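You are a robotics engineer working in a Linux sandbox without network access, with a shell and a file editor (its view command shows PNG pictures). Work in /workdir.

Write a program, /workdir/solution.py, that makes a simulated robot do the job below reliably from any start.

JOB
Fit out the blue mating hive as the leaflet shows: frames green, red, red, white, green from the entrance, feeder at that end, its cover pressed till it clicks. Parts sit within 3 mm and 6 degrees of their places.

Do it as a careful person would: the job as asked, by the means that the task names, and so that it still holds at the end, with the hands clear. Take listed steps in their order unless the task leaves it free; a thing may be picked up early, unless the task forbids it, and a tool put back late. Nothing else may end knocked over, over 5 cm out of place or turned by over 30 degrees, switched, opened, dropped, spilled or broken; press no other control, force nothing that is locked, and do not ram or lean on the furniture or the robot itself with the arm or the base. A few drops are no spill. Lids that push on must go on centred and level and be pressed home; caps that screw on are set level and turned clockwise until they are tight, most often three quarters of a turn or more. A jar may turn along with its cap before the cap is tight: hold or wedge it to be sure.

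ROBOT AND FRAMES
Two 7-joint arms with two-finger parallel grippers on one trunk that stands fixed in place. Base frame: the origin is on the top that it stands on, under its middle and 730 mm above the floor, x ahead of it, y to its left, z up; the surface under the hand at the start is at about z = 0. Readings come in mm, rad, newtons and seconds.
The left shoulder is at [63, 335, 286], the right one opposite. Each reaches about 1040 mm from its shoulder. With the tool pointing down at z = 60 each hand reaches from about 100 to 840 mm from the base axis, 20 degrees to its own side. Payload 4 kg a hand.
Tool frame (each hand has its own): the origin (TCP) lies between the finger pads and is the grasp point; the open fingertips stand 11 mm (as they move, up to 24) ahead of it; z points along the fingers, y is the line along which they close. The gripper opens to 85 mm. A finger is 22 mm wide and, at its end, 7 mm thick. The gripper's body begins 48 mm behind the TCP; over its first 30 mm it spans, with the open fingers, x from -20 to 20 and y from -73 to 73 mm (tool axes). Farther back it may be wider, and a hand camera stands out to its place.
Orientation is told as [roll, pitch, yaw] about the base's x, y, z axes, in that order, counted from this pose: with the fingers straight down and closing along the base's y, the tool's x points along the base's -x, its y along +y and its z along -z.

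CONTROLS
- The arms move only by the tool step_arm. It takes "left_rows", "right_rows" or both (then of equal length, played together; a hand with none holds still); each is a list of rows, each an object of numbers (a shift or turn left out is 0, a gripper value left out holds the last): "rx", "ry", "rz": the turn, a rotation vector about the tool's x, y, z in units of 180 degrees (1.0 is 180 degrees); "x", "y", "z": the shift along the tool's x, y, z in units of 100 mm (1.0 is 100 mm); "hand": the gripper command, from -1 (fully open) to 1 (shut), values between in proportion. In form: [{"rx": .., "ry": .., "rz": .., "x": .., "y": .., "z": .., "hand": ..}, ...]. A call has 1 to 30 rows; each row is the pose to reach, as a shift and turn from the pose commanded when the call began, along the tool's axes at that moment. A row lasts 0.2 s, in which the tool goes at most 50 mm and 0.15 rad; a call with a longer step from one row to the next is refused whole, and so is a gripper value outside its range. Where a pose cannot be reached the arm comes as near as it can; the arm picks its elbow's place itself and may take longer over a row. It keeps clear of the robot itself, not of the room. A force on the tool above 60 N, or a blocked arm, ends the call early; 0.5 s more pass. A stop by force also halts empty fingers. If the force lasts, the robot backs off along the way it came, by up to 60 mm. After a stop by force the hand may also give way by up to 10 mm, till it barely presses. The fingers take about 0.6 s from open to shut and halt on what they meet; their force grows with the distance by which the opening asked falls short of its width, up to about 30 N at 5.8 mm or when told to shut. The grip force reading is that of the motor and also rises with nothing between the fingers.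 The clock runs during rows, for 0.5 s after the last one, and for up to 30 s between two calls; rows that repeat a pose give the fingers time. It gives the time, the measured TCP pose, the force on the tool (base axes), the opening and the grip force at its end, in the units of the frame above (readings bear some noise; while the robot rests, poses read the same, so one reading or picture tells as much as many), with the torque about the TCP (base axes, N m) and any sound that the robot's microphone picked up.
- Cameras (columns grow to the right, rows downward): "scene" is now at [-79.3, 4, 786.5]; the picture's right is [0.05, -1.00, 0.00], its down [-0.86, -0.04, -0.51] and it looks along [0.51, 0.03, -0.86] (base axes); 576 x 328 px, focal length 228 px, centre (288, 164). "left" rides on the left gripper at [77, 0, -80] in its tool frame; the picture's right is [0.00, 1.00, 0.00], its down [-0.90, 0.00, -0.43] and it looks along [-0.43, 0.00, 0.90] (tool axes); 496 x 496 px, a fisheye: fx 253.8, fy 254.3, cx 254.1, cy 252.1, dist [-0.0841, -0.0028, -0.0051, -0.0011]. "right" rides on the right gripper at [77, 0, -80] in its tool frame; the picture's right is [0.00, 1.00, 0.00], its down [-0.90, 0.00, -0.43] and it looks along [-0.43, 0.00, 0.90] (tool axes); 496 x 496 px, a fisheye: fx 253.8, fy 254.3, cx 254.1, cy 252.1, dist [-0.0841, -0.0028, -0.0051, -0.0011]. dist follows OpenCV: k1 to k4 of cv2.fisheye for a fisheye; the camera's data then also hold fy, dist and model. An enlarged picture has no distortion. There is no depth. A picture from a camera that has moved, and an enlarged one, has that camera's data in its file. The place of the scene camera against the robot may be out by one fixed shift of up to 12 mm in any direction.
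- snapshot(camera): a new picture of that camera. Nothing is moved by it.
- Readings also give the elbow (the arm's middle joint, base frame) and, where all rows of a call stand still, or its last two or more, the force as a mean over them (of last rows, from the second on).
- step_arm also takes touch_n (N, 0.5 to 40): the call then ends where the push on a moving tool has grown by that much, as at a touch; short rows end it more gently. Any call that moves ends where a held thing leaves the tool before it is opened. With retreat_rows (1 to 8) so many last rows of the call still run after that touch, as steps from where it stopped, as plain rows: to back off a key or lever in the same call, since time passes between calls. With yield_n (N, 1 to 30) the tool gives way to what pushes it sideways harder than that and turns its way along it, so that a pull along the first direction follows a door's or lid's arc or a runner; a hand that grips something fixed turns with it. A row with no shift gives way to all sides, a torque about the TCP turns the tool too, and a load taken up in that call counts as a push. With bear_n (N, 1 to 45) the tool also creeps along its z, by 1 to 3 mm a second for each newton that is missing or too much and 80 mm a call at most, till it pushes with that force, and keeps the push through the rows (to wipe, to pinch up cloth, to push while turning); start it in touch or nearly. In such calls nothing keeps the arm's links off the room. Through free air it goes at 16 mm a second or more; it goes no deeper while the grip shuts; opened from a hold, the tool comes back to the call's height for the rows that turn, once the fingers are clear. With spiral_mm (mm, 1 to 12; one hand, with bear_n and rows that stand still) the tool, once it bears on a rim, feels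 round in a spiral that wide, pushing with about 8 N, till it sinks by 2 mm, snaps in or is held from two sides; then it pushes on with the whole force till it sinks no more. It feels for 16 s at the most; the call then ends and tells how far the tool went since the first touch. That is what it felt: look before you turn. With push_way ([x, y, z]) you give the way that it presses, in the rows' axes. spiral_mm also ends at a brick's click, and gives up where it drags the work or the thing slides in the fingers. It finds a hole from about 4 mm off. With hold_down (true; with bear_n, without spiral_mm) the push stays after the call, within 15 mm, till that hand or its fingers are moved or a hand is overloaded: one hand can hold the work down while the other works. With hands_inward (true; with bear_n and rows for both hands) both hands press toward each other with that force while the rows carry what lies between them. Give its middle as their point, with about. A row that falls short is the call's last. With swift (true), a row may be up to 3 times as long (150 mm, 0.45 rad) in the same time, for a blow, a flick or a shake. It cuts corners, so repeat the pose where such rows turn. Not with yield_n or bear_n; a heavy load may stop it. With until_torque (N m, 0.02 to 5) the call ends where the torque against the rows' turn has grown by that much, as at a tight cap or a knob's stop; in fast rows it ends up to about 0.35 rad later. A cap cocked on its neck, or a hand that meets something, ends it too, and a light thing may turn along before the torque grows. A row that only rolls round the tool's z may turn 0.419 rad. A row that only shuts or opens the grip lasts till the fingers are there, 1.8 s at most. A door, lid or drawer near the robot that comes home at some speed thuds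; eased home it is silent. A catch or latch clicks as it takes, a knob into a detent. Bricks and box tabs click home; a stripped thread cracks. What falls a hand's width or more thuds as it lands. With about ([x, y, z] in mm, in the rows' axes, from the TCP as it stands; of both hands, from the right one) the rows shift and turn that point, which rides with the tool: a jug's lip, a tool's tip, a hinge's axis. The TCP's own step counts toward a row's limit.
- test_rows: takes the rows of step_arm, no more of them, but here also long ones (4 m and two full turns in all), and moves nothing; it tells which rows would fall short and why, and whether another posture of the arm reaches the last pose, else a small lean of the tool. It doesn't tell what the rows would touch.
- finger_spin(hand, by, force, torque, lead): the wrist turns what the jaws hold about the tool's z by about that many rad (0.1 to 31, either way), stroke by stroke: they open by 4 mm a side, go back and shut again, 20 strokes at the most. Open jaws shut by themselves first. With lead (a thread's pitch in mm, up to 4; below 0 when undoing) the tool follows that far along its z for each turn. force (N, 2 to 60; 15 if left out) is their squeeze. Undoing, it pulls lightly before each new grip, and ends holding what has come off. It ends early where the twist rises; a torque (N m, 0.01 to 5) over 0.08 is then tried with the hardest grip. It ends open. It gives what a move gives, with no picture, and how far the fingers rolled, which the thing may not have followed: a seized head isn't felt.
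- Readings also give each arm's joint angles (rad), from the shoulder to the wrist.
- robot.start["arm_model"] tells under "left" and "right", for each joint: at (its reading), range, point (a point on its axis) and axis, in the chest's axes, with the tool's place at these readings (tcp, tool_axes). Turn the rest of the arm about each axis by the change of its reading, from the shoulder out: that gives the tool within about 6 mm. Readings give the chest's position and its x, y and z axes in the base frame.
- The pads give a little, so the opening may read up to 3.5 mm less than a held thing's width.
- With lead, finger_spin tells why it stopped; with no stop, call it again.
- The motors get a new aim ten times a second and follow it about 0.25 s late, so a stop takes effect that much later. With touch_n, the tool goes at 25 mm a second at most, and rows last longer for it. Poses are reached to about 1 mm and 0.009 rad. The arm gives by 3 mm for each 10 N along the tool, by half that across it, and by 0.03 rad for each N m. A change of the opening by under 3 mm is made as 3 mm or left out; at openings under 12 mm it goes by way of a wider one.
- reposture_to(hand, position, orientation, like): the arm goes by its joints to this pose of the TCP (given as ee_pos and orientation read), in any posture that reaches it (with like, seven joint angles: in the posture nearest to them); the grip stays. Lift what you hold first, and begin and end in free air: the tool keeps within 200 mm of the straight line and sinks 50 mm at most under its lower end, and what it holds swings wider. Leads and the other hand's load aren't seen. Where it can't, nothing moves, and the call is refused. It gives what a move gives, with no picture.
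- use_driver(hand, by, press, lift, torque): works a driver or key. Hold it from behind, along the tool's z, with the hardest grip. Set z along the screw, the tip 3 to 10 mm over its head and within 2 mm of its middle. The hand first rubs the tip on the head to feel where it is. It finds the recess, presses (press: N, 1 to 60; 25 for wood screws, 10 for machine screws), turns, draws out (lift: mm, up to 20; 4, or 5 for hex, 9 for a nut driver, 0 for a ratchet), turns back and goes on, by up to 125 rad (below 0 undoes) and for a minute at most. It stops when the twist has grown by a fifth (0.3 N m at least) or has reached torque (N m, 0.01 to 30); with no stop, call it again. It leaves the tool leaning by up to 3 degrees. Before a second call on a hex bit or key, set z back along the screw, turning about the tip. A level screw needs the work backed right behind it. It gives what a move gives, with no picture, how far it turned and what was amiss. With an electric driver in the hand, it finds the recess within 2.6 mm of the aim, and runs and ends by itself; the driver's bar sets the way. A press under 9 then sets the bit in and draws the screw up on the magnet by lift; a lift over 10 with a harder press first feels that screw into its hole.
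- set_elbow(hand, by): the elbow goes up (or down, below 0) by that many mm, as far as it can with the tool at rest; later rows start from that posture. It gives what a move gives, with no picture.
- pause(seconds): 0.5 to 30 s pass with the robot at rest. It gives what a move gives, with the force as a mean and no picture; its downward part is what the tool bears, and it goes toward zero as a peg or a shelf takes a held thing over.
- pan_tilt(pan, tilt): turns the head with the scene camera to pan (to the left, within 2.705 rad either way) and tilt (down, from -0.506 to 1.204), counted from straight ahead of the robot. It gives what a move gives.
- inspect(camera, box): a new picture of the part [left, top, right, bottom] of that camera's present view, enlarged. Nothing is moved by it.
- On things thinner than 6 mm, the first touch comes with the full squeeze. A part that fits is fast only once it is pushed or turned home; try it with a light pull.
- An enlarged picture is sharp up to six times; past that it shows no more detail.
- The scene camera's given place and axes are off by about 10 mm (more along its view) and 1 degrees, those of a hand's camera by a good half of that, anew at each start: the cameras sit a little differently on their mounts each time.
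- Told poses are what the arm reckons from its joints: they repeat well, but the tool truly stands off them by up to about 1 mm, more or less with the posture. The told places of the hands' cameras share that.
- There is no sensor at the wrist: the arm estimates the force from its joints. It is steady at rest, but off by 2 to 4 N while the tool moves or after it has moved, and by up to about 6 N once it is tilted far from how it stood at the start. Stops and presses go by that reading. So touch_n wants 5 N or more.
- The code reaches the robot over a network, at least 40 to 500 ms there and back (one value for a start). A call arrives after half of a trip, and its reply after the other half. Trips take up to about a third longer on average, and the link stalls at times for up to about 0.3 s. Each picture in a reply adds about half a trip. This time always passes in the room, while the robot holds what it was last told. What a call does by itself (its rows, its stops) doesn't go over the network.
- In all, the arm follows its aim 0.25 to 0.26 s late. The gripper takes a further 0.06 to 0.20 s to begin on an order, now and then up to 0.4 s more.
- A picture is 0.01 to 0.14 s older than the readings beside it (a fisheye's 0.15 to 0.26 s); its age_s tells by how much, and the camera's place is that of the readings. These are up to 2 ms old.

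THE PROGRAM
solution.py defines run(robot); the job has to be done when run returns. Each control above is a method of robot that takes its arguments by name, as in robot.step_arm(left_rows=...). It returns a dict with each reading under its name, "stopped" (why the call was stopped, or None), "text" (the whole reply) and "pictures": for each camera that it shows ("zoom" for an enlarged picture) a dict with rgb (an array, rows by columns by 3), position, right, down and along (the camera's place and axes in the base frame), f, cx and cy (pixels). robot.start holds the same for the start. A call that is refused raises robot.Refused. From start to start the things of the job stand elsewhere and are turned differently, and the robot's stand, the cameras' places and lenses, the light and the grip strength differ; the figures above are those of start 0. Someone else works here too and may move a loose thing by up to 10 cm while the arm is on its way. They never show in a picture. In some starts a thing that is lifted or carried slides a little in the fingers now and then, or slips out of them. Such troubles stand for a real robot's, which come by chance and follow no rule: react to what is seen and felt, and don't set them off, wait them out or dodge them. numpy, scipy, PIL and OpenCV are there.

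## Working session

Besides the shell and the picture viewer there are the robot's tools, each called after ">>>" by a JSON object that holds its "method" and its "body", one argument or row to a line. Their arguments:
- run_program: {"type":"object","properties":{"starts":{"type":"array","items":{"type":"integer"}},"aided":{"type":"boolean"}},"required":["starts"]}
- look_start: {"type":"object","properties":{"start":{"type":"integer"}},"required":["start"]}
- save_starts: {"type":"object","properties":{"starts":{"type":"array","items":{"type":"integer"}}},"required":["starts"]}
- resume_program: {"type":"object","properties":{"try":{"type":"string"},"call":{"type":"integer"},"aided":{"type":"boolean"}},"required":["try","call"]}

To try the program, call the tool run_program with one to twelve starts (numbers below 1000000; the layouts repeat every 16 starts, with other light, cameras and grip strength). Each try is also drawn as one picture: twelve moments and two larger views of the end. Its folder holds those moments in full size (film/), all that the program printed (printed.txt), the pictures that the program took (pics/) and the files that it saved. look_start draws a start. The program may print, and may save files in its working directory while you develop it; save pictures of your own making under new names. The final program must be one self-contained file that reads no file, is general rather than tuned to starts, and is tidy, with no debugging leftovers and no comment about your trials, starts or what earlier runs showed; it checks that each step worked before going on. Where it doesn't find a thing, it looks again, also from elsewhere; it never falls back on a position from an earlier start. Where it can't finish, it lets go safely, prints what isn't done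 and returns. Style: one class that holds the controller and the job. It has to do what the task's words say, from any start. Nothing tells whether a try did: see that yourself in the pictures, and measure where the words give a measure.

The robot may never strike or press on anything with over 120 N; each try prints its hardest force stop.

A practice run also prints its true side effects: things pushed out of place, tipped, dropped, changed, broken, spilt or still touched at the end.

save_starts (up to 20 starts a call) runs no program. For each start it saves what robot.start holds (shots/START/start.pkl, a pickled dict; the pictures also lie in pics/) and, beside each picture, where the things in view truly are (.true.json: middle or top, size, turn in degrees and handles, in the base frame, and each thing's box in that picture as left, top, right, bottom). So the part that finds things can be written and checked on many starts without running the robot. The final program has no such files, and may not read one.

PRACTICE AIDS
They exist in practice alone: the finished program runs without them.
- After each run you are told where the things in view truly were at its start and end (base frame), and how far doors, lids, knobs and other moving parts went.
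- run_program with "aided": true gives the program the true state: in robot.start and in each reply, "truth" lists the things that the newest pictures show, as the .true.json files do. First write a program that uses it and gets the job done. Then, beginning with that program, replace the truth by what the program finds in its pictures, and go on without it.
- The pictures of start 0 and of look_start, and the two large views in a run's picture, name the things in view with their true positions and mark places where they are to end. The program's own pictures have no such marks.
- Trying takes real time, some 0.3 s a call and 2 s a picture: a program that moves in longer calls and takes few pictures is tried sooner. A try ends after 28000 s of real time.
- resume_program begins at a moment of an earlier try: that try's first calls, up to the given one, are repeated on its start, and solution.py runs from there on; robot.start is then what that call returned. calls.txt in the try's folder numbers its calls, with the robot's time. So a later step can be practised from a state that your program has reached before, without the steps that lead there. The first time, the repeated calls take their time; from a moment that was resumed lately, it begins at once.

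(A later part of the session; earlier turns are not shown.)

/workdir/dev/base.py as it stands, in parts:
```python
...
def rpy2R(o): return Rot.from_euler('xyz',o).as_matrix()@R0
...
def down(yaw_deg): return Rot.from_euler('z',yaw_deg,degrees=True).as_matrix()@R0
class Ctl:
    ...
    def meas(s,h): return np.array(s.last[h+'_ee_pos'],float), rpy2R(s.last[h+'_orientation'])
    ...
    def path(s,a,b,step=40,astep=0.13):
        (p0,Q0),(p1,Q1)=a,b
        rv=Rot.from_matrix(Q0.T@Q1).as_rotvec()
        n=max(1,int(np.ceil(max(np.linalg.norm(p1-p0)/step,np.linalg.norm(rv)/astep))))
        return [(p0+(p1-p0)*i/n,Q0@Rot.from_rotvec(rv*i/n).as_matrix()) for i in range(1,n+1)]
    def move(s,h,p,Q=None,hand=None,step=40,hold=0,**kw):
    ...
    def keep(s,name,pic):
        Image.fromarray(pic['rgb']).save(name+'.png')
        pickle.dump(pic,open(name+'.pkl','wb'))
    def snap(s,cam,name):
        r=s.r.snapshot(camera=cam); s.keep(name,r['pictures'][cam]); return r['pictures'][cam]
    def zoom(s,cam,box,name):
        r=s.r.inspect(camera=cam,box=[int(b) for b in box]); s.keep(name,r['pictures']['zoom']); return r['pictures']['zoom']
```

>>> {"method": "run_program", "body": {
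  "starts": [0]
}}

```text
start 0: the program ran to its end; ended at 5 s after 6 calls; force stops 0; side effects: none; picture: runs/003_start0/film.png
truly, at the start (base frame, mm): entrance gate middle [819.0, -234.0, 57.0], turned 135.0 degrees; foundation frame middle [580.0, -255.0, 69.0], turned 135.0 degrees; brood frame middle [654.0, -180.0, 69.0], turned 135.0 degrees; brood frame middle [555.0, -279.0, 69.0], turned 135.0 degrees; honey store frame middle [629.0, -205.0, 69.0], turned 135.0 degrees; foundation frame middle [605.0, -230.0, 69.0], turned 135.0 degrees; crown board middle [304.0, 42.0, 25.0], turned 135.0 degrees; queen cage middle [750.0, -304.0, 47.0], turned 135.0 degrees; syrup feeder middle [672.0, -382.0, 35.0], turned 135.0 degrees; bee guard middle [460.0, 120.0, 25.0], turned 135.0 degrees; hive roof middle [170.0, 191.0, 64.0], turned 135.0 degrees; feeder cover middle [392.0, 187.0, 22.0], turned 135.0 degrees; mating hive middle [460.0, -78.0, 79.0], turned 135.0 degrees; hive leaflet middle [382.0, -475.0, 133.0], turned 144.0 degrees; hive board middle [456.0, -39.0, 60.0], turned 135.0 degrees
truly, at the end (base frame, mm): entrance gate middle [819.0, -234.0, 57.0], turned 135.0 degrees; foundation frame middle [580.0, -255.0, 69.0], turned 135.0 degrees; brood frame middle [654.0, -180.0, 69.0], turned 135.0 degrees; brood frame middle [555.0, -279.0, 69.0], turned 135.0 degrees; honey store frame middle [629.0, -205.0, 69.0], turned 135.0 degrees; foundation frame middle [605.0, -230.0, 69.0], turned 135.0 degrees; crown board middle [304.0, 42.0, 25.0], turned 135.0 degrees; queen cage middle [750.0, -304.0, 47.0], turned 135.0 degrees; syrup feeder middle [672.0, -382.0, 35.0], turned 135.0 degrees; bee guard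 middle [460.0, 120.0, 25.0], turned 135.0 degrees; hive roof middle [170.0, 191.0, 64.0], turned 135.0 degrees; feeder cover middle [392.0, 187.0, 22.0], turned 135.0 degrees; hive leaflet middle [382.0, -475.0, 133.0], turned 144.0 degrees; mating hive middle [460.0, -78.0, 79.0], turned 135.0 degrees; hive board middle [456.0, -39.0, 60.0], turned 135.0 degrees
2.98 times; it has an f, cx and cy of its own
{'position': array([-79.3,   4. , 786.5]), 'right': array([ 0.0493, -0.9988,  0.    ]), 'down': array([-0.8613, -0.0425, -0.5063]), 'along': array([ 0.5057,  0.025 , -0.8623]), 'f': 678.4, 'cx': -135.4, 'cy': 220.7, 'age_s': 0.05, 'rgb': (328, 576, 3)}
right t 5.0 at [ 500.  -313.2  342.6] err [ 0.4 -0.  -0.4] ang [-0.03  0.15 -0.15] F [0.9, 0.4, -0.3] w 85.2 0.0 q [2.84, -0.609, 2.239, 1.173, 0.616, 1.878, 0.457]
time_s: 5.0
left_ee_pos: [368.7, 75.1, 378.8]
left_orientation: [0.0, 0.0, 0.0]
left_wrist_force: [0.0, -0.1, 0.2]
left_moment: [0.01, 0.04, 0.04]
left_grip_width: 85.2
left_grasp_force: 0.1
left_joint angles: [0.571, 0.211, -0.15, 1.391, 0.031, 1.539, 2.423]
left_elbow: [137.0, 287.2, 696.8]
right_ee_pos: [500.0, -313.2, 342.6]
right_orientation: [-0.002, -0.351, -2.201]
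right_wrist_force: [0.9, 0.4, -0.3]
right_moment: [-0.22, 0.17, 0.0]
right_grip_width: 85.2
right_grasp_force: 0.0
right_joint angles: [2.84, -0.609, 2.239, 1.173, 0.616, 1.878, 0.457]
right_elbow: [291.2, -384.9, 634.0]
right joints allow a turn about the tool's z of: [3.665, -2.793]
chest position: [0.0, -0.2, 285.9]
chest axes: [[1.0, 0.0, 0.0], [0.0, 1.0, 0.0], [0.0, 0.0, 1.0]]
head pan, tilt: [0.049, 1.04]
dict_keys([])
0.46 times; it has an f, cx and cy of its own
{'position': array([ 558.2, -232. ,  391.3]), 'right': array([ 0.808 , -0.5892, -0.0021]), 'down': array([-0.4109, -0.5661,  0.7146]), 'along': array([-0.4222, -0.5765, -0.6995]), 'f': 115.6, 'cx': 247.8, 'cy': 247.8, 'age_s': 0.2, 'rgb': (496, 496, 3)}
```

```bash
cd /workdir; ls -R runs/003_start0 | head -50; cat runs/003_start0/calls.txt
```

```text
runs/003_start0:
calls.txt
film
film.png
leaf.pkl
leaf.png
pics
printed.txt
solution.py
z_leaf.pkl
z_leaf.png
z_scene_hive.pkl
z_scene_hive.png
z_scene_leaf.pkl
z_scene_leaf.png
z_scene_left.pkl
z_scene_left.png

runs/003_start0/film:
00_0s.png
01_0s.png
02_0s.png
03_5s.png
04_5s.png
05_5s.png
06_5s.png
07_5s.png
08_5s.png
09_5s.png
10_5s.png
11_5s.png

runs/003_start0/pics:
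000_left.json
000_left.png
000_right.json
000_right.png
000_scene.json
000_scene.png
001_zoom.json
001_zoom.png
002_zoom.json
002_zoom.png
003_zoom.json
003_zoom.png
005_right.json
005_right.png
007_zoom.json
007_zoom.png
1 0.2 s inspect
2 0.5 s inspect
3 0.7 s inspect
4 5.0 s step_arm
5 5.0 s snapshot
6 5.3 s inspect
```

View /workdir/runs/003_start0/film.png

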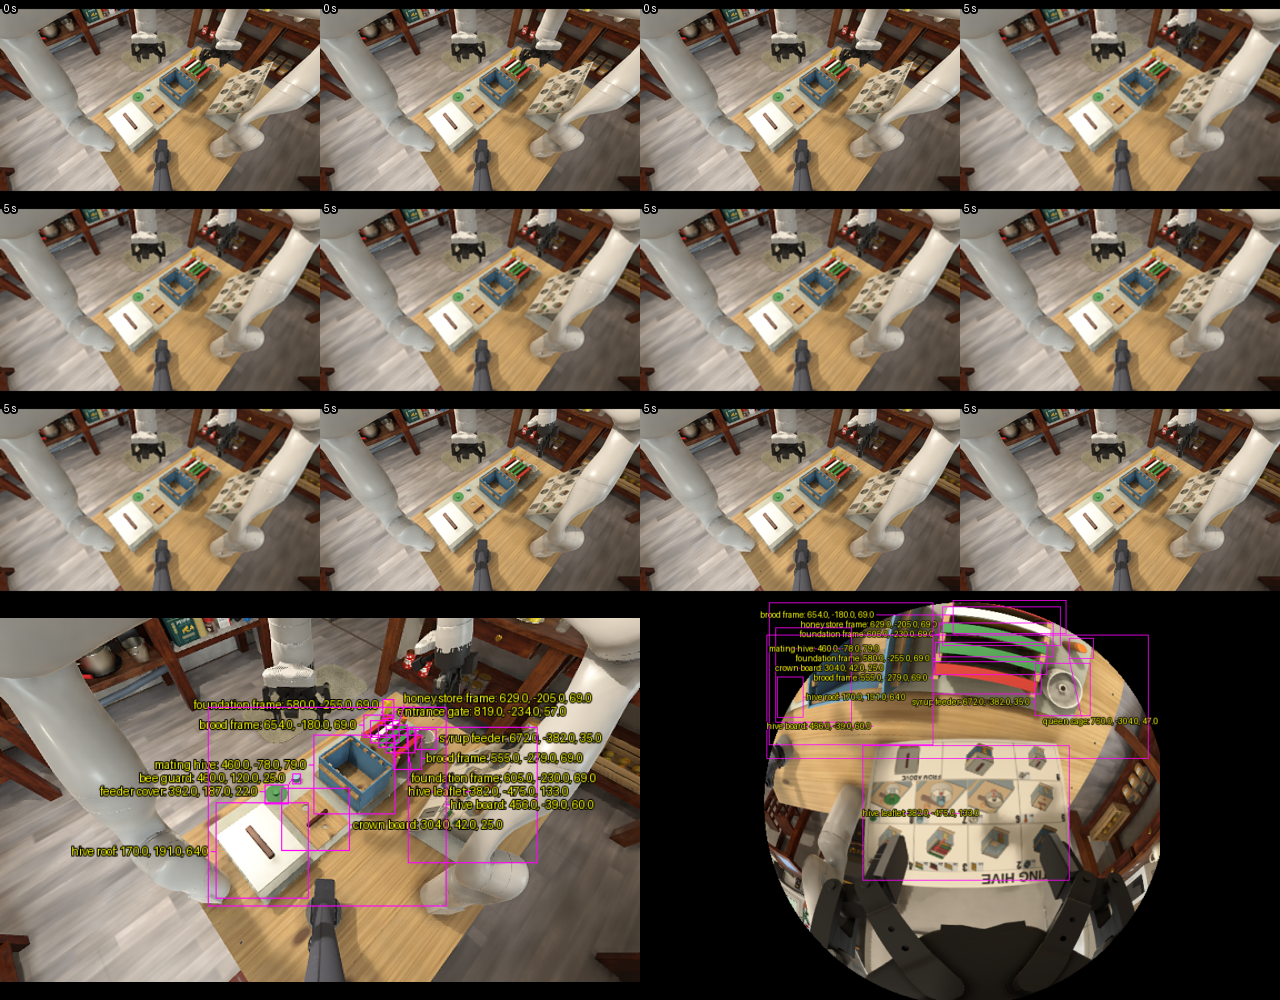

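```bash
cd /workdir; cat >> dev/base.py <<'E'
def project(pic,P):
    P=np.atleast_2d(np.asarray(P,float))-pic['position']
    x,y,z=P@pic['right'],P@pic['down'],P@pic['along']
    if pic.get('model')=='fisheye':
        r=np.hypot(x,y); th=np.arctan2(r,z); k=pic['dist']
        td=th*(1+k[0]*th**2+k[1]*th**4+k[2]*th**6+k[3]*th**8); s=td/np.maximum(r,1e-9)
        return np.stack([pic['cx']+pic['f']*x*s,pic['cy']+pic['fy']*y*s],1)
    return np.stack([pic['cx']+pic['f']*x/z,pic['cy']+pic['f']*y/z],1)
E
cat > dev/e1.py <<'E'
def run(robot):
    c=Ctl(robot)
    n=np.array([np.cos(np.radians(54)),np.sin(np.radians(54)),0]); u=np.array([-n[1],n[0],0])
    ctr=np.array([382,-475,133.])
    Q=down(54+180-360)
    Q=Rot.from_rotvec(np.radians(42)*np.cross([0,0,-1],-n)).as_matrix()@Q
    p=ctr+n*190+np.array([0,0,220])
    r=c.move('right',p,Q)
    pic=c.snap('right','leaf')
    k=0
    for v in(130,200,270):
        for uu in (140,210,280,350):
            c.zoom('right',[uu-48,v-48,uu+48,v+48],f'zl{k:02d}'); k+=1
E
cat dev/base.py dev/e1.py > solution.py
```

```text
(no output)
```

>>> {"method": "run_program", "body": {
  "starts": [0]
}}

```text
start 0: the program ran to its end; ended at 7 s after 14 calls; force stops 0; side effects: none; picture: runs/004_start0/film.png
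truly, at the start (base frame, mm): entrance gate middle [819.0, -234.0, 57.0], turned 135.0 degrees; foundation frame middle [580.0, -255.0, 69.0], turned 135.0 degrees; brood frame middle [654.0, -180.0, 69.0], turned 135.0 degrees; brood frame middle [555.0, -279.0, 69.0], turned 135.0 degrees; honey store frame middle [629.0, -205.0, 69.0], turned 135.0 degrees; foundation frame middle [605.0, -230.0, 69.0], turned 135.0 degrees; crown board middle [304.0, 42.0, 25.0], turned 135.0 degrees; queen cage middle [750.0, -304.0, 47.0], turned 135.0 degrees; syrup feeder middle [672.0, -382.0, 35.0], turned 135.0 degrees; bee guard middle [460.0, 120.0, 25.0], turned 135.0 degrees; hive roof middle [170.0, 191.0, 64.0], turned 135.0 degrees; feeder cover middle [392.0, 187.0, 22.0], turned 135.0 degrees; mating hive middle [460.0, -78.0, 79.0], turned 135.0 degrees; hive leaflet middle [382.0, -475.0, 133.0], turned 144.0 degrees; hive board middle [456.0, -39.0, 60.0], turned 135.0 degrees
truly, at the end (base frame, mm): entrance gate middle [819.0, -234.0, 57.0], turned 135.0 degrees; foundation frame middle [580.0, -255.0, 69.0], turned 135.0 degrees; brood frame middle [654.0, -180.0, 69.0], turned 135.0 degrees; brood frame middle [555.0, -279.0, 69.0], turned 135.0 degrees; honey store frame middle [629.0, -205.0, 69.0], turned 135.0 degrees; foundation frame middle [605.0, -230.0, 69.0], turned 135.0 degrees; crown board middle [304.0, 42.0, 25.0], turned 135.0 degrees; queen cage middle [750.0, -304.0, 47.0], turned 135.0 degrees; syrup feeder middle [672.0, -382.0, 35.0], turned 135.0 degrees; bee guard middle [460.0, 120.0, 25.0], turned 135.0 degrees; hive roof middle [170.0, 191.0, 64.0], turned 135.0 degrees; feeder cover middle [392.0, 187.0, 22.0], turned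 135.0 degrees; hive leaflet middle [382.0, -475.0, 133.0], turned 144.0 degrees; mating hive middle [460.0, -78.0, 79.0], turned 135.0 degrees; hive board middle [456.0, -39.0, 60.0], turned 135.0 degrees
right t 4.0 at [ 476.8 -307.6  350.1] err [-16.9  13.7  -2.9] ang [ 7.77  3.58 19.65] F [1.3, 0.8, 1.0] w 85.2 0.0 q [3.054, -0.651, 2.325, 1.194, 0.775, 2.049, 0.731]
```

```bash
cd /workdir; cat > dev/mont.py <<'E'
import sys
from PIL import Image, ImageDraw
def mont(files,cols,out,size=None,rot=0,label=True):
    ims=[Image.open(f).convert('RGB') for f in files]
    if rot: ims=[i.rotate(rot) for i in ims]
    if size: ims=[i.resize((size,int(size*i.size[1]/i.size[0])),Image.LANCZOS) for i in ims]
    w=max(i.size[0] for i in ims); h=max(i.size[1] for i in ims)
    rows=(len(ims)+cols-1)//cols
    W=Image.new('RGB',(w*cols,h*rows))
    for k,(i,f) in enumerate(zip(ims,files)):
        if label: ImageDraw.Draw(i).text((3,3),'/'.join(f.split('/')[-2:])[-34:],fill=(255,255,0))
        W.paste(i,((k%cols)*w,(k//cols)*h))
    W.save(out)
if __name__=='__main__':
    mont(sys.argv[3:],int(sys.argv[1]),'/tmp/m.png',int(sys.argv[2]) or None)
E
python3 - <<'E'
import sys; sys.path.insert(0,'/workdir/dev')
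from mont import mont
import glob
f=sorted(glob.glob('/workdir/runs/004_start0/zl*.png'))[::-1]
mont(f,4,'/tmp/m.png',400,180,False)
E
```

```text
(no output)
```

View /tmp/m.png

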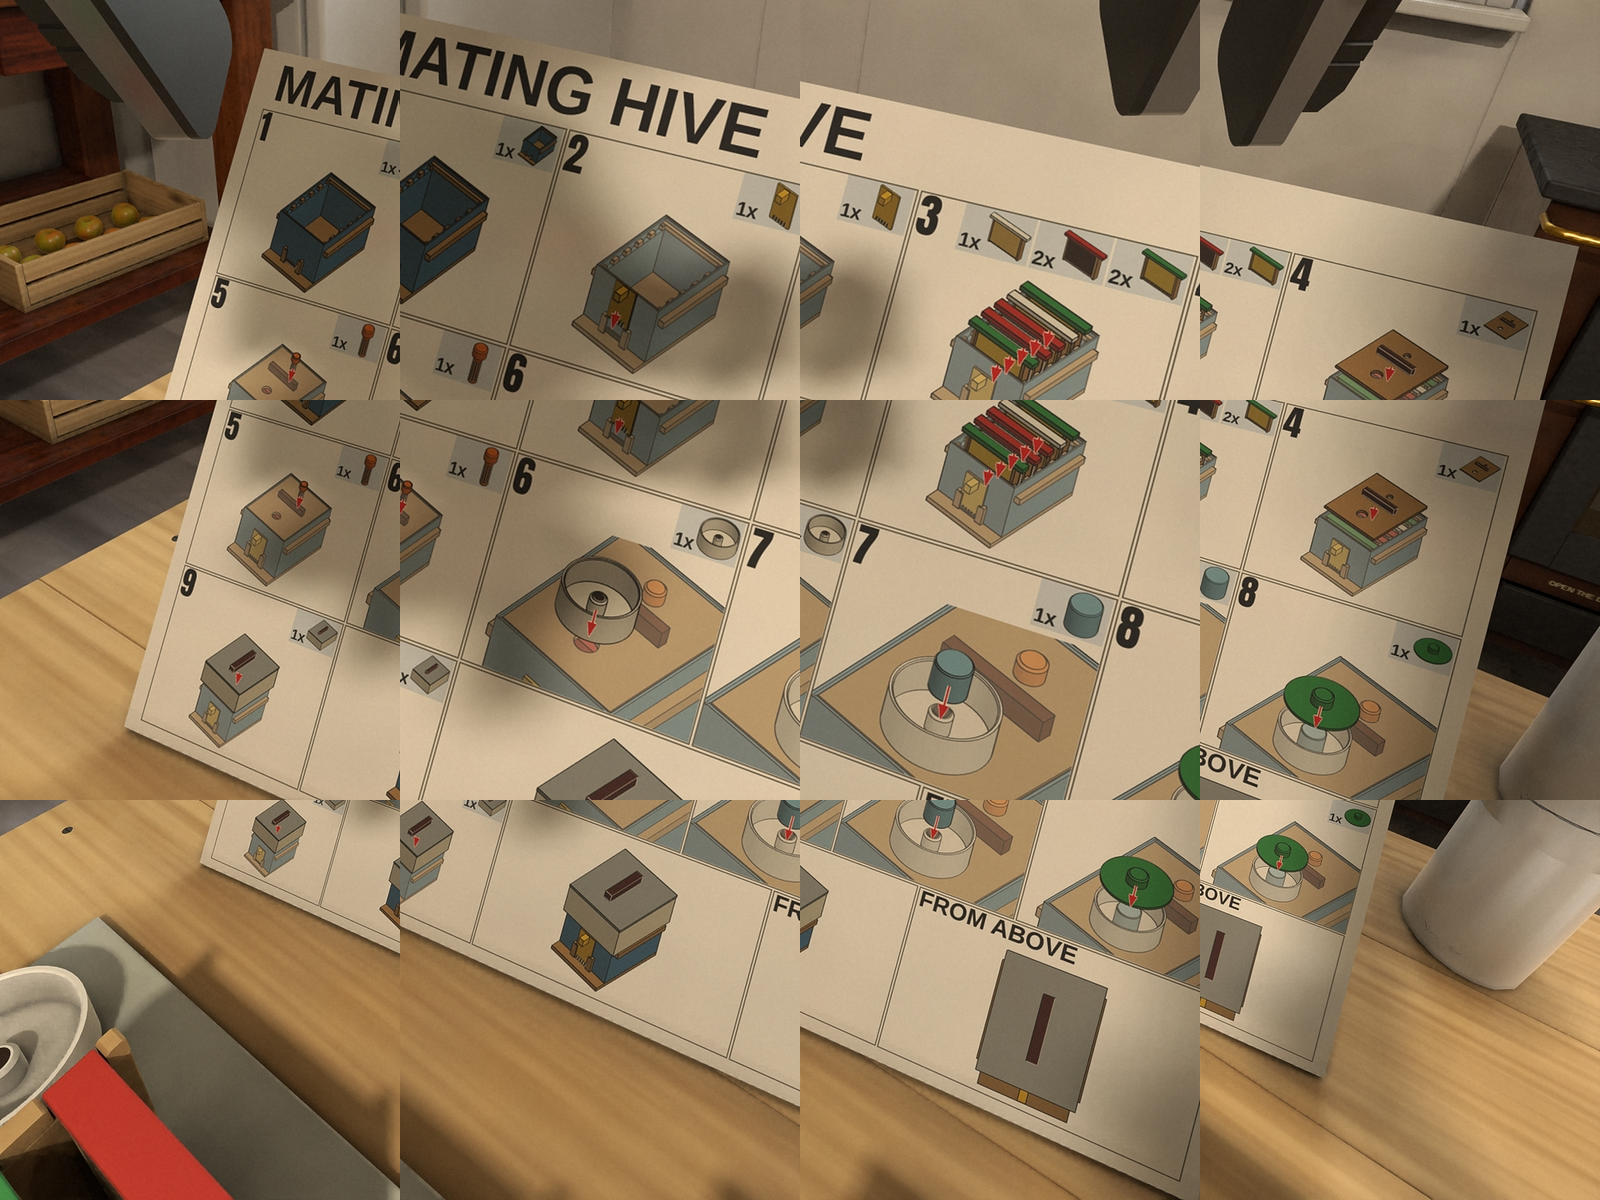

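```bash
cd /workdir; cat >> dev/base.py <<'E'
A=np.array([1,-1,0])/2**.5; B=np.array([1,1,0])/2**.5; Z=np.array([0,0,1.])
O=np.array([456,-39,0.])
def W(a,b,z): return O+a*A+b*B+z*Z
def view_pose(target,az,el,dist):
    """camera looks at target, heading az (deg), tilted el (deg) from straight down"""
    h=np.array([np.cos(np.radians(az)),np.sin(np.radians(az)),0])
    Q=Rot.from_rotvec(np.radians(el-25.4)*np.cross([0,0,-1],h)).as_matrix()@down(az)
    al=Q@np.array([-0.43,0,0.903])
    return np.array(target)-al*dist-Q@np.array([77,0,-80.]),Q
def zoom_at(c,cam,P,rad,name):
    p,Q=c.meas(cam); st=c.r.start['pictures'][cam]
    pic=dict(st); pic['position']=p+Q@np.array([77,0,-80.]); pic['right']=Q@np.array([0,1.,0]); pic['down']=Q@np.array([-.903,0,-.43]); pic['along']=Q@np.array([-.43,0,.903])
    u=project(pic,P)[0]; d=np.linalg.norm(np.array(P)-pic['position']); r=pic['f']*rad/d
    z=c.r.inspect(camera=cam,box=[int(max(0,u[0]-r)),int(max(0,u[1]-r)),int(min(496,u[0]+r)),int(min(496,u[1]+r))])
    pic=z['pictures']['zoom']; pic['tool']=(np.array(z[cam+'_ee_pos']),rpy2R(z[cam+'_orientation'])) if cam+'_ee_pos' in z else (p,Q); pic['hand']=cam
    c.keep(name,pic); return pic
def test(c,h,p,Q):
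    r=c.r.test_rows(**{h+'_rows':c.rows(h,[(np.array(p,float),Q)])}); return r
E
cat > dev/e1.py <<'E'
def run(robot):
    c=Ctl(robot)
    G=W(394.6,125,90)
    for yaw in (45,-135):
      for lean in (0,5,10,15,20):
        Q=Rot.from_rotvec(np.radians(lean)*np.cross([0,0,-1],B)).as_matrix()@down(yaw)
        r=test(c,'right',G,Q); print(yaw,lean,r['text'])
    print({k:v for k,v in r.items() if k!='text'})
    c.move('left',[300,300,380])
    views=[('a',W(395,20,50),-10,30,260),('b',W(395,20,50),45,35,260),('c',W(395,20,50),-45,45,290)]
    for nm,T,az,el,d in views:
        p,Q=view_pose(T,az,el,d); print(p)
        c.move('right',p,Q)
        c.snap('right',nm+'_full')
        zoom_at(c,'right',W(395,119,57),60,nm+'_gate')
        zoom_at(c,'right',W(395,20,47),50,nm+'_cage')
        zoom_at(c,'right',W(395,-90,35),55,nm+'_feeder')
    views=[('d',W(240,-30,80),0,10,300),('e',W(240,-30,80),45,40,330),('f',W(240,-30,80),-45,40,330)]
    for nm,T,az,el,d in views:
        p,Q=view_pose(T,az,el,d); print(p)
        c.move('right',p,Q)
        zoom_at(c,'right',T,130,nm+'_rack')
    views=[('g',W(30,-25,100),0,5,300),('h',W(30,-25,100),45,35,330),('i',W(30,-25,100),-45,35,330),('j',W(30,-25,100),135,35,330)]
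    for nm,T,az,el,d in views:
        p,Q=view_pose(T,az,el,d); print(p)
        c.move('right',p,Q)
        zoom_at(c,'right',T,150,nm+'_hive')
E
cat dev/base.py dev/e1.py > solution.py
```

```text
(no output)
```

>>> {"method": "run_program", "body": {
  "starts": [0]
}}

```text
start 0: the program ran to its end; ended at 29 s after 40 calls; force stops 0; side effects: none; picture: runs/005_start0/film.png
truly, at the start (base frame, mm): entrance gate middle [819.0, -234.0, 57.0], turned 135.0 degrees; foundation frame middle [580.0, -255.0, 69.0], turned 135.0 degrees; brood frame middle [654.0, -180.0, 69.0], turned 135.0 degrees; brood frame middle [555.0, -279.0, 69.0], turned 135.0 degrees; honey store frame middle [629.0, -205.0, 69.0], turned 135.0 degrees; foundation frame middle [605.0, -230.0, 69.0], turned 135.0 degrees; crown board middle [304.0, 42.0, 25.0], turned 135.0 degrees; queen cage middle [750.0, -304.0, 47.0], turned 135.0 degrees; syrup feeder middle [672.0, -382.0, 35.0], turned 135.0 degrees; bee guard middle [460.0, 120.0, 25.0], turned 135.0 degrees; hive roof middle [170.0, 191.0, 64.0], turned 135.0 degrees; feeder cover middle [392.0, 187.0, 22.0], turned 135.0 degrees; mating hive middle [460.0, -78.0, 79.0], turned 135.0 degrees; hive leaflet middle [382.0, -475.0, 133.0], turned 144.0 degrees; hive board middle [456.0, -39.0, 60.0], turned 135.0 degrees
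truly, at the end (base frame, mm): entrance gate middle [819.0, -234.0, 57.0], turned 135.0 degrees; foundation frame middle [580.0, -255.0, 69.0], turned 135.0 degrees; brood frame middle [654.0, -180.0, 69.0], turned 135.0 degrees; brood frame middle [555.0, -279.0, 69.0], turned 135.0 degrees; honey store frame middle [629.0, -205.0, 69.0], turned 135.0 degrees; foundation frame middle [605.0, -230.0, 69.0], turned 135.0 degrees; crown board middle [304.0, 42.0, 25.0], turned 135.0 degrees; queen cage middle [750.0, -304.0, 47.0], turned 135.0 degrees; syrup feeder middle [672.0, -382.0, 35.0], turned 135.0 degrees; bee guard middle [460.0, 120.0, 25.0], turned 135.0 degrees; hive roof middle [170.0, 191.0, 64.0], turned 135.0 degrees; feeder cover middle [392.0, 187.0, 22.0], turned 135.0 degrees; mating hive middle [460.0, -78.0, 79.0], turned 135.0 degrees; hive board middle [456.0, -39.0, 60.0], turned 135.0 degrees; hive leaflet middle [382.0, -475.0, 133.0], turned 144.0 degrees
rt by 11.0 mm and 0.052 rad; another posture of the arm reaches the last pose)
-135 15 every row is in reach
-135 20 every row is in reach
{'stopped': None, 'every row is in reach': '', 'pictures': {}}
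left t 3.2 at [300.3 299.1 380.8] err [ 0.3 -0.9  0.8] ang [ 0.11 -0.11  0.  ] F [-0.1, -1.2, -1.1] w 85.2 0.1 q [0.264, -0.178, 0.11, 1.778, 0.019, 1.538, 2.986]
[ 703.06379118 -295.98602372  201.49051224]
right t 5.6 at [ 702.4 -296.2  201.3] err [-0.7 -0.2 -0.2] ang [-0.14  0.21  0.19] F [0.0, 0.9, 1.2] w 85.2 0.0 q [2.761, -1.129, 1.768, 0.955, 1.154, 1.62, 2.421]
[ 706.93442796 -346.67992917  196.80891423]
right t 9.0 at [ 704.3 -332.6  197.6] err [-2.6 14.1  0.8] ang [ -0.27   1.21 -16.21] F [0.9, -0.3, 1.1] w 85.2 0.0 q [2.669, -1.41, 1.131, 1.042, 1.658, 1.881, 3.06]
[ 674.53508603 -229.25081478  205.33094906]
right t 13.2 at [ 705.7 -212.4  205.6] err [31.2 16.9  0.3] ang [ -0.38   1.35 -14.87] F [0.0, 0.5, 0.9] w 85.2 0.0 q [3.061, -1.216, 1.637, 0.885, 1.576, 1.852, 1.354]
[ 605.05412586 -229.91883092  277.85473078]
right t 16.3 at [ 654.8 -200.5  260.2] err [ 49.7  29.4 -17.7] ang [ -4.87  -6.74 -25.37] F [1.2, 0.1, -0.1] w 85.2 0.1 q [3.063, -1.185, 1.504, 0.557, 1.323, 2.053, 2.133]
[ 521.22853258 -313.18272239  274.59162072]
right t 18.8 at [ 543.2 -239.7  250.8] err [ 22.   73.5 -23.8] ang [ -4.87  -6.94 -25.62] F [1.1, 2.0, 1.3] w 85.2 0.1 q [2.491, -0.981, 1.356, 1.81, 1.274, 1.518, 2.257]
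[ 521.22853258 -146.65493945  274.59162072]
right t 21.8 at [ 596.3 -133.3  244.1] err [ 75.1  13.4 -30.5] ang [-5.81 -5.47 -0.39] F [0.9, 1.4, 0.6] w 85.2 0.1 q [3.06, -1.065, 1.595, 1.337, 1.429, 1.843, 1.143]
[477.33927429 -77.89087297 297.05287825]
right t 23.0 at [ 588.7 -122.5  246.9] err [111.4 -44.6 -50.2] ang [-15.04 -34.34 -35.37] F [1.1, -0.3, 1.8] w 85.2 0.1 q [3.061, -0.998, 1.7, 1.265, 1.253, 1.751, 1.358]
[ 388.58086018 -148.8455467   304.11398446]
right t 24.4 at [ 562.7 -127.2  236.4] err [174.1  21.6 -67.7] ang [ -6.14 -14.43 -71.28] F [1.1, 0.8, 1.4] w 85.2 0.0 q [3.063, -0.979, 1.689, 1.454, 1.319, 1.752, 1.384]
[388.58086018  -6.93619924 304.11398446]
right t 25.5 at [ 564.8 -128.2  236.1] err [ 176.2 -121.3  -68. ] ang [-13.28  -5.77  16.51] F [1.0, 1.1, 1.8] w 85.2 0.1 q [3.058, -1.019, 1.634, 1.449, 1.361, 1.801, 1.347]
[ 530.49020764 -148.8455467   304.11398446]
right t 28.9 at [ 643.5 -169.3  256.5] err [113.  -20.5 -47.6] ang [ -4.37 -15.24 -81.6 ] F [1.4, 1.3, 0.8] w 85.2 0.1 q [2.922, -1.232, 1.26, 1.243, 1.593, 1.915, 3.058]
```

```bash
cd /workdir; head -12 runs/005_start0/printed.txt; cd runs/005_start0; python3 ../../dev/mont.py 3 0 a_gate.png a_cage.png a_feeder.png b_gate.png b_cage.png b_feeder.png c_gate.png c_cage.png c_feeder.png
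```

```text
45 0 right hand would fall short: row 1 (row 1: joint 7 at its end (1 is at the shoulder); short by 141.0 mm and 0.227 rad; no clear posture reaches the last pose from here; it does with the tool turned by [0.367, -0.367, 0.0] rad about the base axes)
45 5 right hand would fall short: row 1 (row 1: joint 7 at its end (1 is at the shoulder); short by 127.0 mm and 0.209 rad; no clear posture reaches the last pose from here; it does with the tool turned by [0.0, -0.262, -0.017] rad about the base axes)
45 10 right hand would fall short: row 1 (row 1: joint 7 at its end (1 is at the shoulder); short by 116.0 mm and 0.192 rad; another posture of the arm reaches the last pose)
45 15 right hand would fall short: row 1 (row 1: joint 7 at its end (1 is at the shoulder); short by 105.0 mm and 0.175 rad; another posture of the arm reaches the last pose)
45 20 right hand would fall short: row 1 (row 1: joint 7 at its end (1 is at the shoulder); short by 94.0 mm and 0.175 rad; another posture of the arm reaches the last pose)
-135 0 right hand would fall short: row 1 (row 1: joint 1 at its end (1 is at the shoulder); short by 78.0 mm and 0.367 rad; no clear posture reaches the last pose from here; it does with the tool turned by [0.367, -0.367, 0.0] rad about the base axes)
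-135 5 right hand would fall short: row 1 (row 1: joint 1 at its end (1 is at the shoulder); short by 46.0 mm and 0.209 rad; no clear posture reaches the last pose from here; it does with the tool turned by [0.0, -0.262, -0.017] rad about the base axes)
-135 10 right hand would fall short: row 1 (row 1: joint 1 at its end (1 is at the shoulder); short by 11.0 mm and 0.052 rad; another posture of the arm reaches the last pose)
-135 15 every row is in reach
-135 20 every row is in reach
{'stopped': None, 'every row is in reach': '', 'pictures': {}}
left t 3.2 at [300.3 299.1 380.8] err [ 0.3 -0.9  0.8] ang [ 0.11 -0.11  0.  ] F [-0.1, -1.2, -1.1] w 85.2 0.1 q [0.264, -0.178, 0.11, 1.778, 0.019, 1.538, 2.986]
```

View /tmp/m.png

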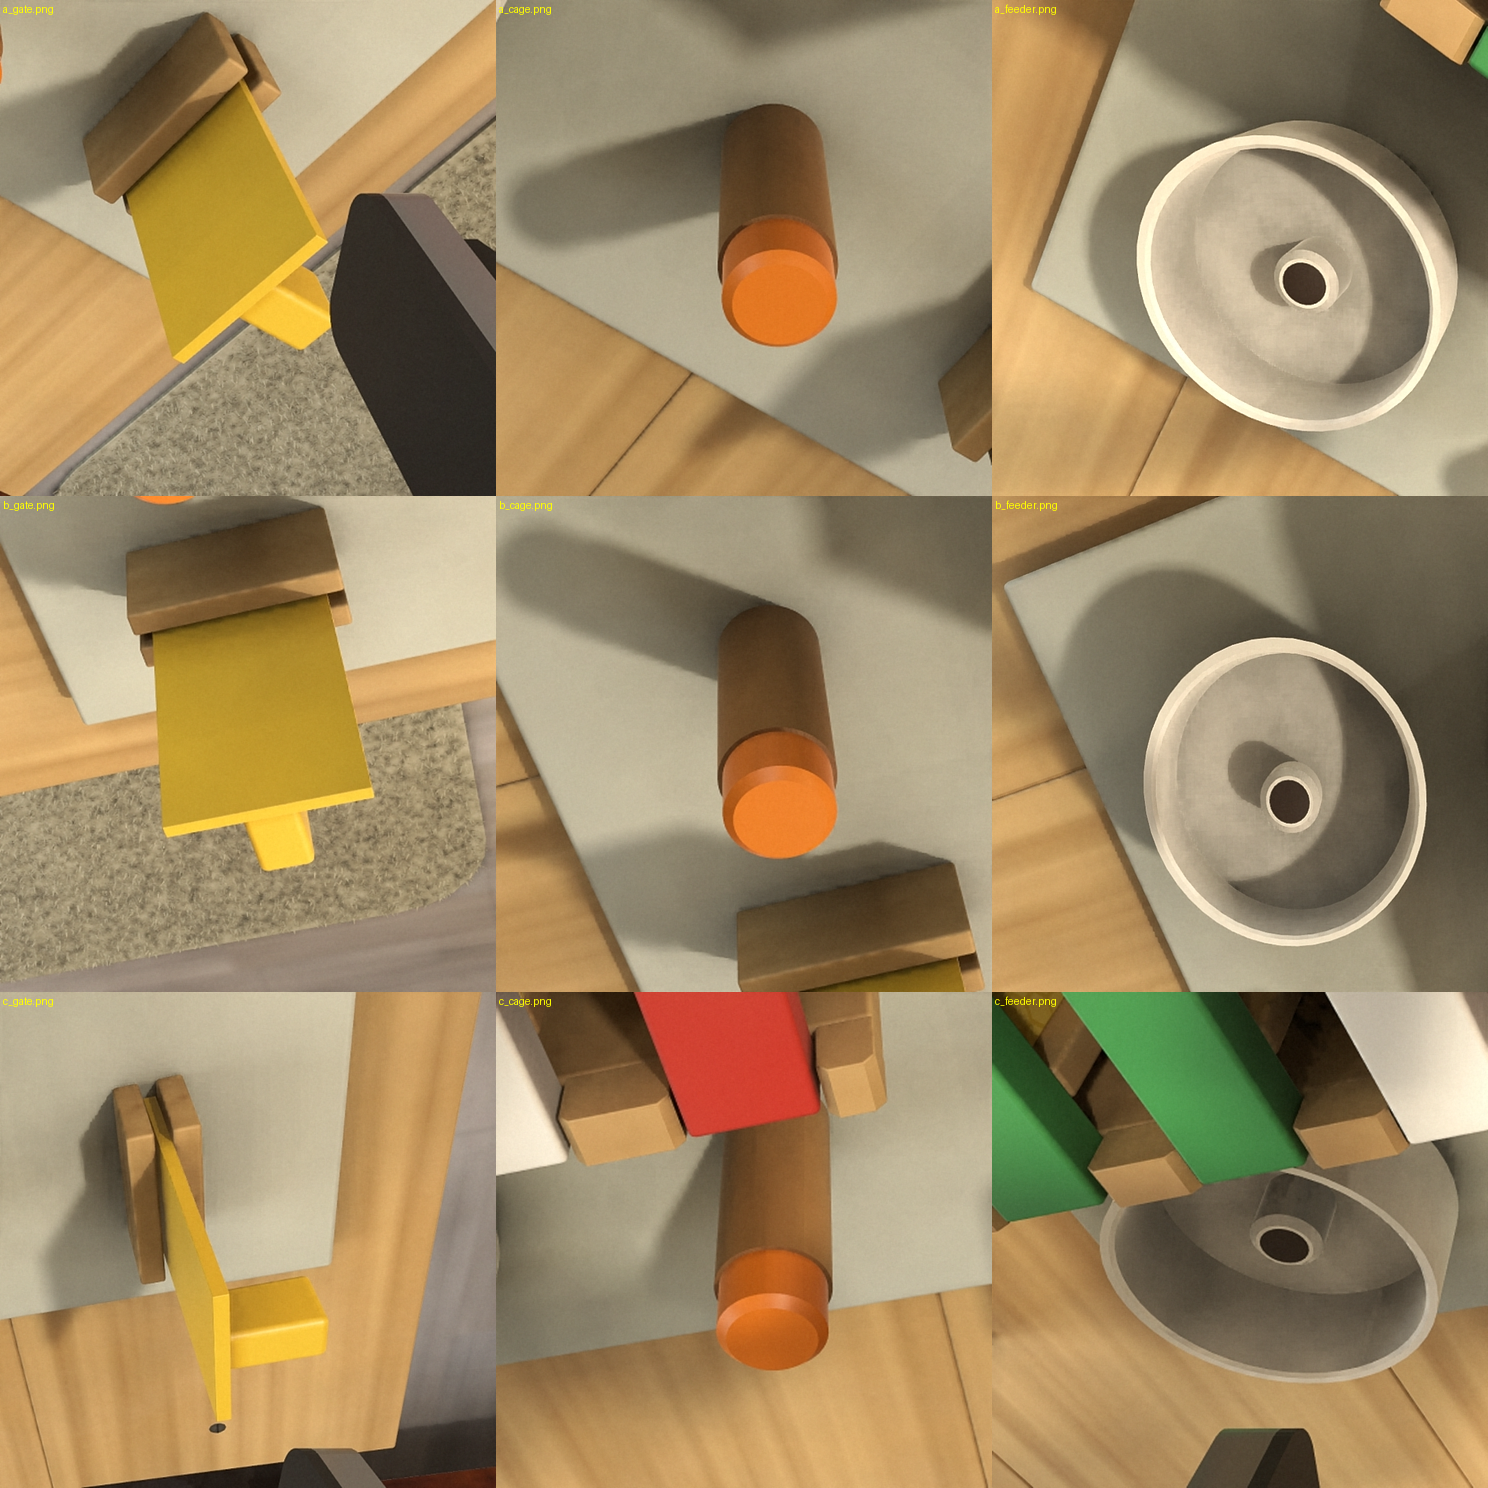

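```bash
cd /workdir; cat >> dev/base.py <<'E'
class Arm:
    def __init__(s,start,h):
        m=start['arm_model'][h]
        s.at=np.array(m['at']); s.lim=np.array(m['range']); s.pt=np.array(m['point'])+np.array(start['chest position']); s.ax=np.array(m['axis'])
        s.ax/=np.linalg.norm(s.ax,axis=1)[:,None]
        s.tcp=np.array(m['tcp'])+np.array(start['chest position']); s.Q=Rot.from_matrix(np.array(m['tool_axes']).T).as_matrix()
    def fk(s,q,full=False):
        R=np.eye(3); t=np.zeros(3); pts=[]; axs=[]
        Rs=Rot.from_rotvec(s.ax*(np.array(q)-s.at)[:,None]).as_matrix()
        for i in range(7):
            pts.append(R@s.pt[i]+t); axs.append(R@s.ax[i])
            t=t+R@(s.pt[i]-Rs[i]@s.pt[i]); R=R@Rs[i]
        p=R@s.tcp+t
        return (p,R@s.Q,np.array(pts),np.array(axs)) if full else (p,R@s.Q)
    def ik(s,p,Q,q0,ref=None,it=100):
        q=np.array(q0,float)
        for _ in range(it):
            pc,Qc,pts,axs=s.fk(q,True)
            e=np.r_[(p-pc)/300,Rot.from_matrix(Q@Qc.T).as_rotvec()]
            J=np.vstack([np.cross(axs,pc-pts).T/300,axs.T])
            Ji=J.T@np.linalg.inv(J@J.T+1e-4*np.eye(6))
            dq=Ji@e
            if ref is not None:
                g=np.zeros(7); g[2]=ref[2]-q[2]; g[4]=ref[4]-q[4]
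                dq+=0.3*(np.eye(7)-np.linalg.pinv(J)@J)@g
            dq*=min(1,0.3/max(1e-9,abs(dq).max()))
            q=np.clip(q+dq,s.lim[:,0],s.lim[:,1])
        pc,Qc=s.fk(q)
        return q,np.linalg.norm(p-pc),np.linalg.norm(Rot.from_matrix(Q@Qc.T).as_rotvec())
E
cat > /tmp/k.py <<'E'
exec(open('/workdir/dev/base.py').read())
np.set_printoptions(precision=2,suppress=True,linewidth=150)
for s in range(16):
    st=pickle.load(open(f'/workdir/shots/{s}/start.pkl','rb'))
    print(s,st['left_joint angles'],st['right_joint angles'],st['right_ee_pos'])
st=pickle.load(open('/workdir/shots/0/start.pkl','rb'))
for h in('left','right'):
    a=Arm(st,h); p,Q,pts,axs=a.fk(np.zeros(7),True); print(h,p,Q,pts,axs,sep='\n')
a=Arm(st,'right')
print(a.fk([2.761, -1.129, 1.768, 0.955, 1.154, 1.62, 2.421])[0],[702.4,-296.2,201.3])
for yaw in(-135,):
  for z in (90,125):
   for lean in (0,5,8,10,12,15,20):
    Q=Rot.from_rotvec(np.radians(lean)*np.cross([0,0,-1],B)).as_matrix()@down(yaw)
    print(yaw,z,lean,a.ik(W(394.6,125,z),Q,[0,1,0,.7,0,1.3,0.5],np.zeros(7)))
E
python3 /tmp/k.py
```

```text
0 [0.571, 0.211, -0.15, 1.391, 0.031, 1.541, 2.423] [2.349, -0.684, 1.283, 1.676, 0.656, 1.669, 2.073] [396.6, -233.1, 340.7]
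1 [0.426, 0.201, -0.312, 1.389, 0.061, 1.562, 2.409] [2.189, -0.429, 1.429, 1.597, 0.426, 1.604, 2.384] [391.3, -241.8, 374.9]
2 [0.319, 0.593, -0.346, 1.004, 0.192, 1.573, 2.532] [2.042, -0.536, 1.248, 1.754, 0.503, 1.574, 2.302] [368.6, -273.5, 345.2]
3 [0.33, 0.407, -0.361, 1.356, 0.143, 1.405, 2.45] [0.302, -0.045, -0.159, 1.667, -0.007, 1.52, 2.686] [320.8, -195.7, 380.4]
4 [0.25, 0.433, -0.49, 1.389, 0.202, 1.37, 2.4] [-0.621, 0.541, -1.255, 1.504, 0.513, 1.468, 2.499] [472.9, -268.1, 310.8]
5 [0.202, 0.621, -0.585, 1.014, 0.328, 1.588, 2.45] [-0.829, 0.609, -1.611, 1.422, 0.616, 1.714, 2.452] [446.9, -309.4, 373.6]
6 [0.468, 0.197, -0.257, 1.403, 0.051, 1.548, 2.421] [-0.456, 0.405, -0.887, 1.534, 0.316, 1.353, 2.683] [474.0, -264.8, 299.6]
7 [0.48, 0.204, -0.243, 1.485, 0.049, 1.457, 2.416] [-0.897, 0.623, -1.566, 1.611, 0.623, 1.534, 2.45] [439.3, -319.8, 314.2]
8 [0.267, 0.141, -0.417, 1.436, 0.058, 1.574, 2.461] [-0.595, 0.539, -1.23, 1.504, 0.51, 1.456, 2.494] [475.3, -263.2, 307.2]
9 [0.36, 0.384, -0.316, 1.236, 0.117, 1.541, 2.484] [-0.812, 0.082, 0.124, 1.478, -0.009, 1.583, -2.203] [272.4, -608.6, 398.7]
10 [0.649, 0.209, -0.054, 1.349, 0.01, 1.583, 2.442] [-0.826, 0.084, 0.112, 1.466, -0.009, 1.593, -2.204] [271.7, -608.7, 402.6]
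11 [0.552, 0.227, -0.194, 1.34, 0.044, 1.578, 2.4] [2.033, -0.529, 1.225, 1.716, 0.496, 1.616, 2.311] [368.4, -275.3, 359.5]
12 [0.229, 0.599, -0.489, 1.059, 0.269, 1.541, 2.491] [-0.857, 0.586, -1.51, 1.567, 0.586, 1.539, 2.48] [445.5, -311.7, 323.8]
13 [0.08, 0.337, -0.569, 1.424, 0.182, 1.429, 2.494] [-0.583, 0.532, -1.269, 1.393, 0.506, 1.573, 2.501] [477.5, -259.9, 346.4]
14 [0.243, 0.63, -0.511, 1.068, 0.293, 1.51, 2.454] [2.033, -0.525, 1.216, 1.682, 0.49, 1.648, 2.316] [368.3, -275.3, 370.2]
15 [0.459, 0.159, -0.22, 1.396, 0.035, 1.592, 2.464] [2.18, -0.452, 1.463, 1.742, 0.454, 1.463, 2.36] [389.7, -244.7, 327.2]
left
[  60.11  328.4  1330.52]
[[-1. -0.  0.]
 [ 0. -1. -0.]
 [ 0. -0.  1.]]
[[  60.    329.8   157.6 ]
 [  60.01  335.15  285.9 ]
 [  59.99  341.53  496.29]
 [  60.03  335.14  706.68]
 [  60.04  328.84  915.12]
 [  60.04  328.62 1021.02]
 [  60.06  328.43 1188.52]]
[[ 0.  0. -1.]
 [ 0.  1.  0.]
 [ 0. -0.  1.]
 [ 0.  1.  0.]
 [ 0. -0.  1.]
 [ 0.  1.  0.]
 [ 0. -0.  1.]]
right
[  60.13 -328.9  1330.65]
[[-1. -0.  0.]
 [ 0. -1. -0.]
 [ 0. -0.  1.]]
[[  60.   -330.2   157.6 ]
 [  60.04 -335.57  285.9 ]
 [  60.01 -341.95  496.39]
 [  60.   -335.57  706.77]
 [  60.05 -329.16  915.16]
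 [  60.09 -328.94 1021.15]
 [  60.11 -328.86 1188.55]]
[[ 0.  0.  1.]
 [-0.  1.  0.]
 [ 0.  0. -1.]
 [ 0.  1. -0.]
 [ 0.  0. -1.]
 [ 0.  1.  0.]
 [-0.  0. -1.]]
[ 701.96 -296.85  200.59] [702.4, -296.2, 201.3]
-135 90 0 (array([ 0.12,  1.73,  0.05,  0.03, -0.06,  2.04,  0.61]), np.float64(295.7078364221446), np.float64(0.668717108671619))
-135 90 5 (array([ 0.11,  1.64,  0.01,  0.03, -0.07,  2.04,  0.63]), np.float64(238.23715382830116), np.float64(0.6411373411766491))
-135 90 8 (array([ 0.1 ,  1.65, -0.01,  0.03, -0.09,  2.04,  0.64]), np.float64(246.4655344104753), np.float64(0.6970730980883979))
-135 90 10 (array([ 0.09,  1.44, -0.05,  0.03, -0.06,  1.61,  0.69]), np.float64(32.76058998500976), np.float64(0.07523270381568312))
-135 90 12 (array([ 0.07,  1.3 , -0.07,  0.28, -0.07,  1.39,  0.71]), np.float64(4.3476855298588234e-13), np.float64(3.7316049816926436e-16))
-135 90 15 (array([ 0.04,  1.23, -0.09,  0.47, -0.09,  1.25,  0.74]), np.float64(3.979039320256561e-13), np.float64(4.528175415796219e-16))
-135 90 20 (array([-0.  ,  1.16, -0.13,  0.66, -0.13,  1.07,  0.8 ]), np.float64(5.556789459438151e-13), np.float64(6.764619429290846e-16))
-135 125 0 (array([ 0.11,  1.77,  0.06,  0.03, -0.07,  2.04,  0.6 ]), np.float64(343.0334924795057), np.float64(0.7094688097167936))
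-135 125 5 (array([ 0.11,  1.58,  0.01,  0.03, -0.07,  2.04,  0.63]), np.float64(224.95011398028643), np.float64(0.5844604616308582))
-135 125 8 (array([ 0.1 ,  1.6 , -0.01,  0.03, -0.09,  2.04,  0.63]), np.float64(236.8720963444085), np.float64(0.6470870768111912))
-135 125 10 (array([ 0.09,  1.59, -0.03,  0.03, -0.09,  2.04,  0.64]), np.float64(231.86618563480062), np.float64(0.6656006136618237))
-135 125 12 (array([ 0.07,  1.32, -0.07,  0.12, -0.07,  1.53,  0.7 ]), np.float64(2.0147363782652157e-13), np.float64(4.313987367232509e-16))
-135 125 15 (array([ 0.05,  1.21, -0.09,  0.39, -0.09,  1.34,  0.73]), np.float64(5.907341372570309e-13), np.float64(6.754051950942627e-16))
-135 125 20 (array([ 0.  ,  1.13, -0.13,  0.61, -0.13,  1.15,  0.78]), np.float64(7.246142549764705e-13), np.float64(9.065338097178438e-16))
```

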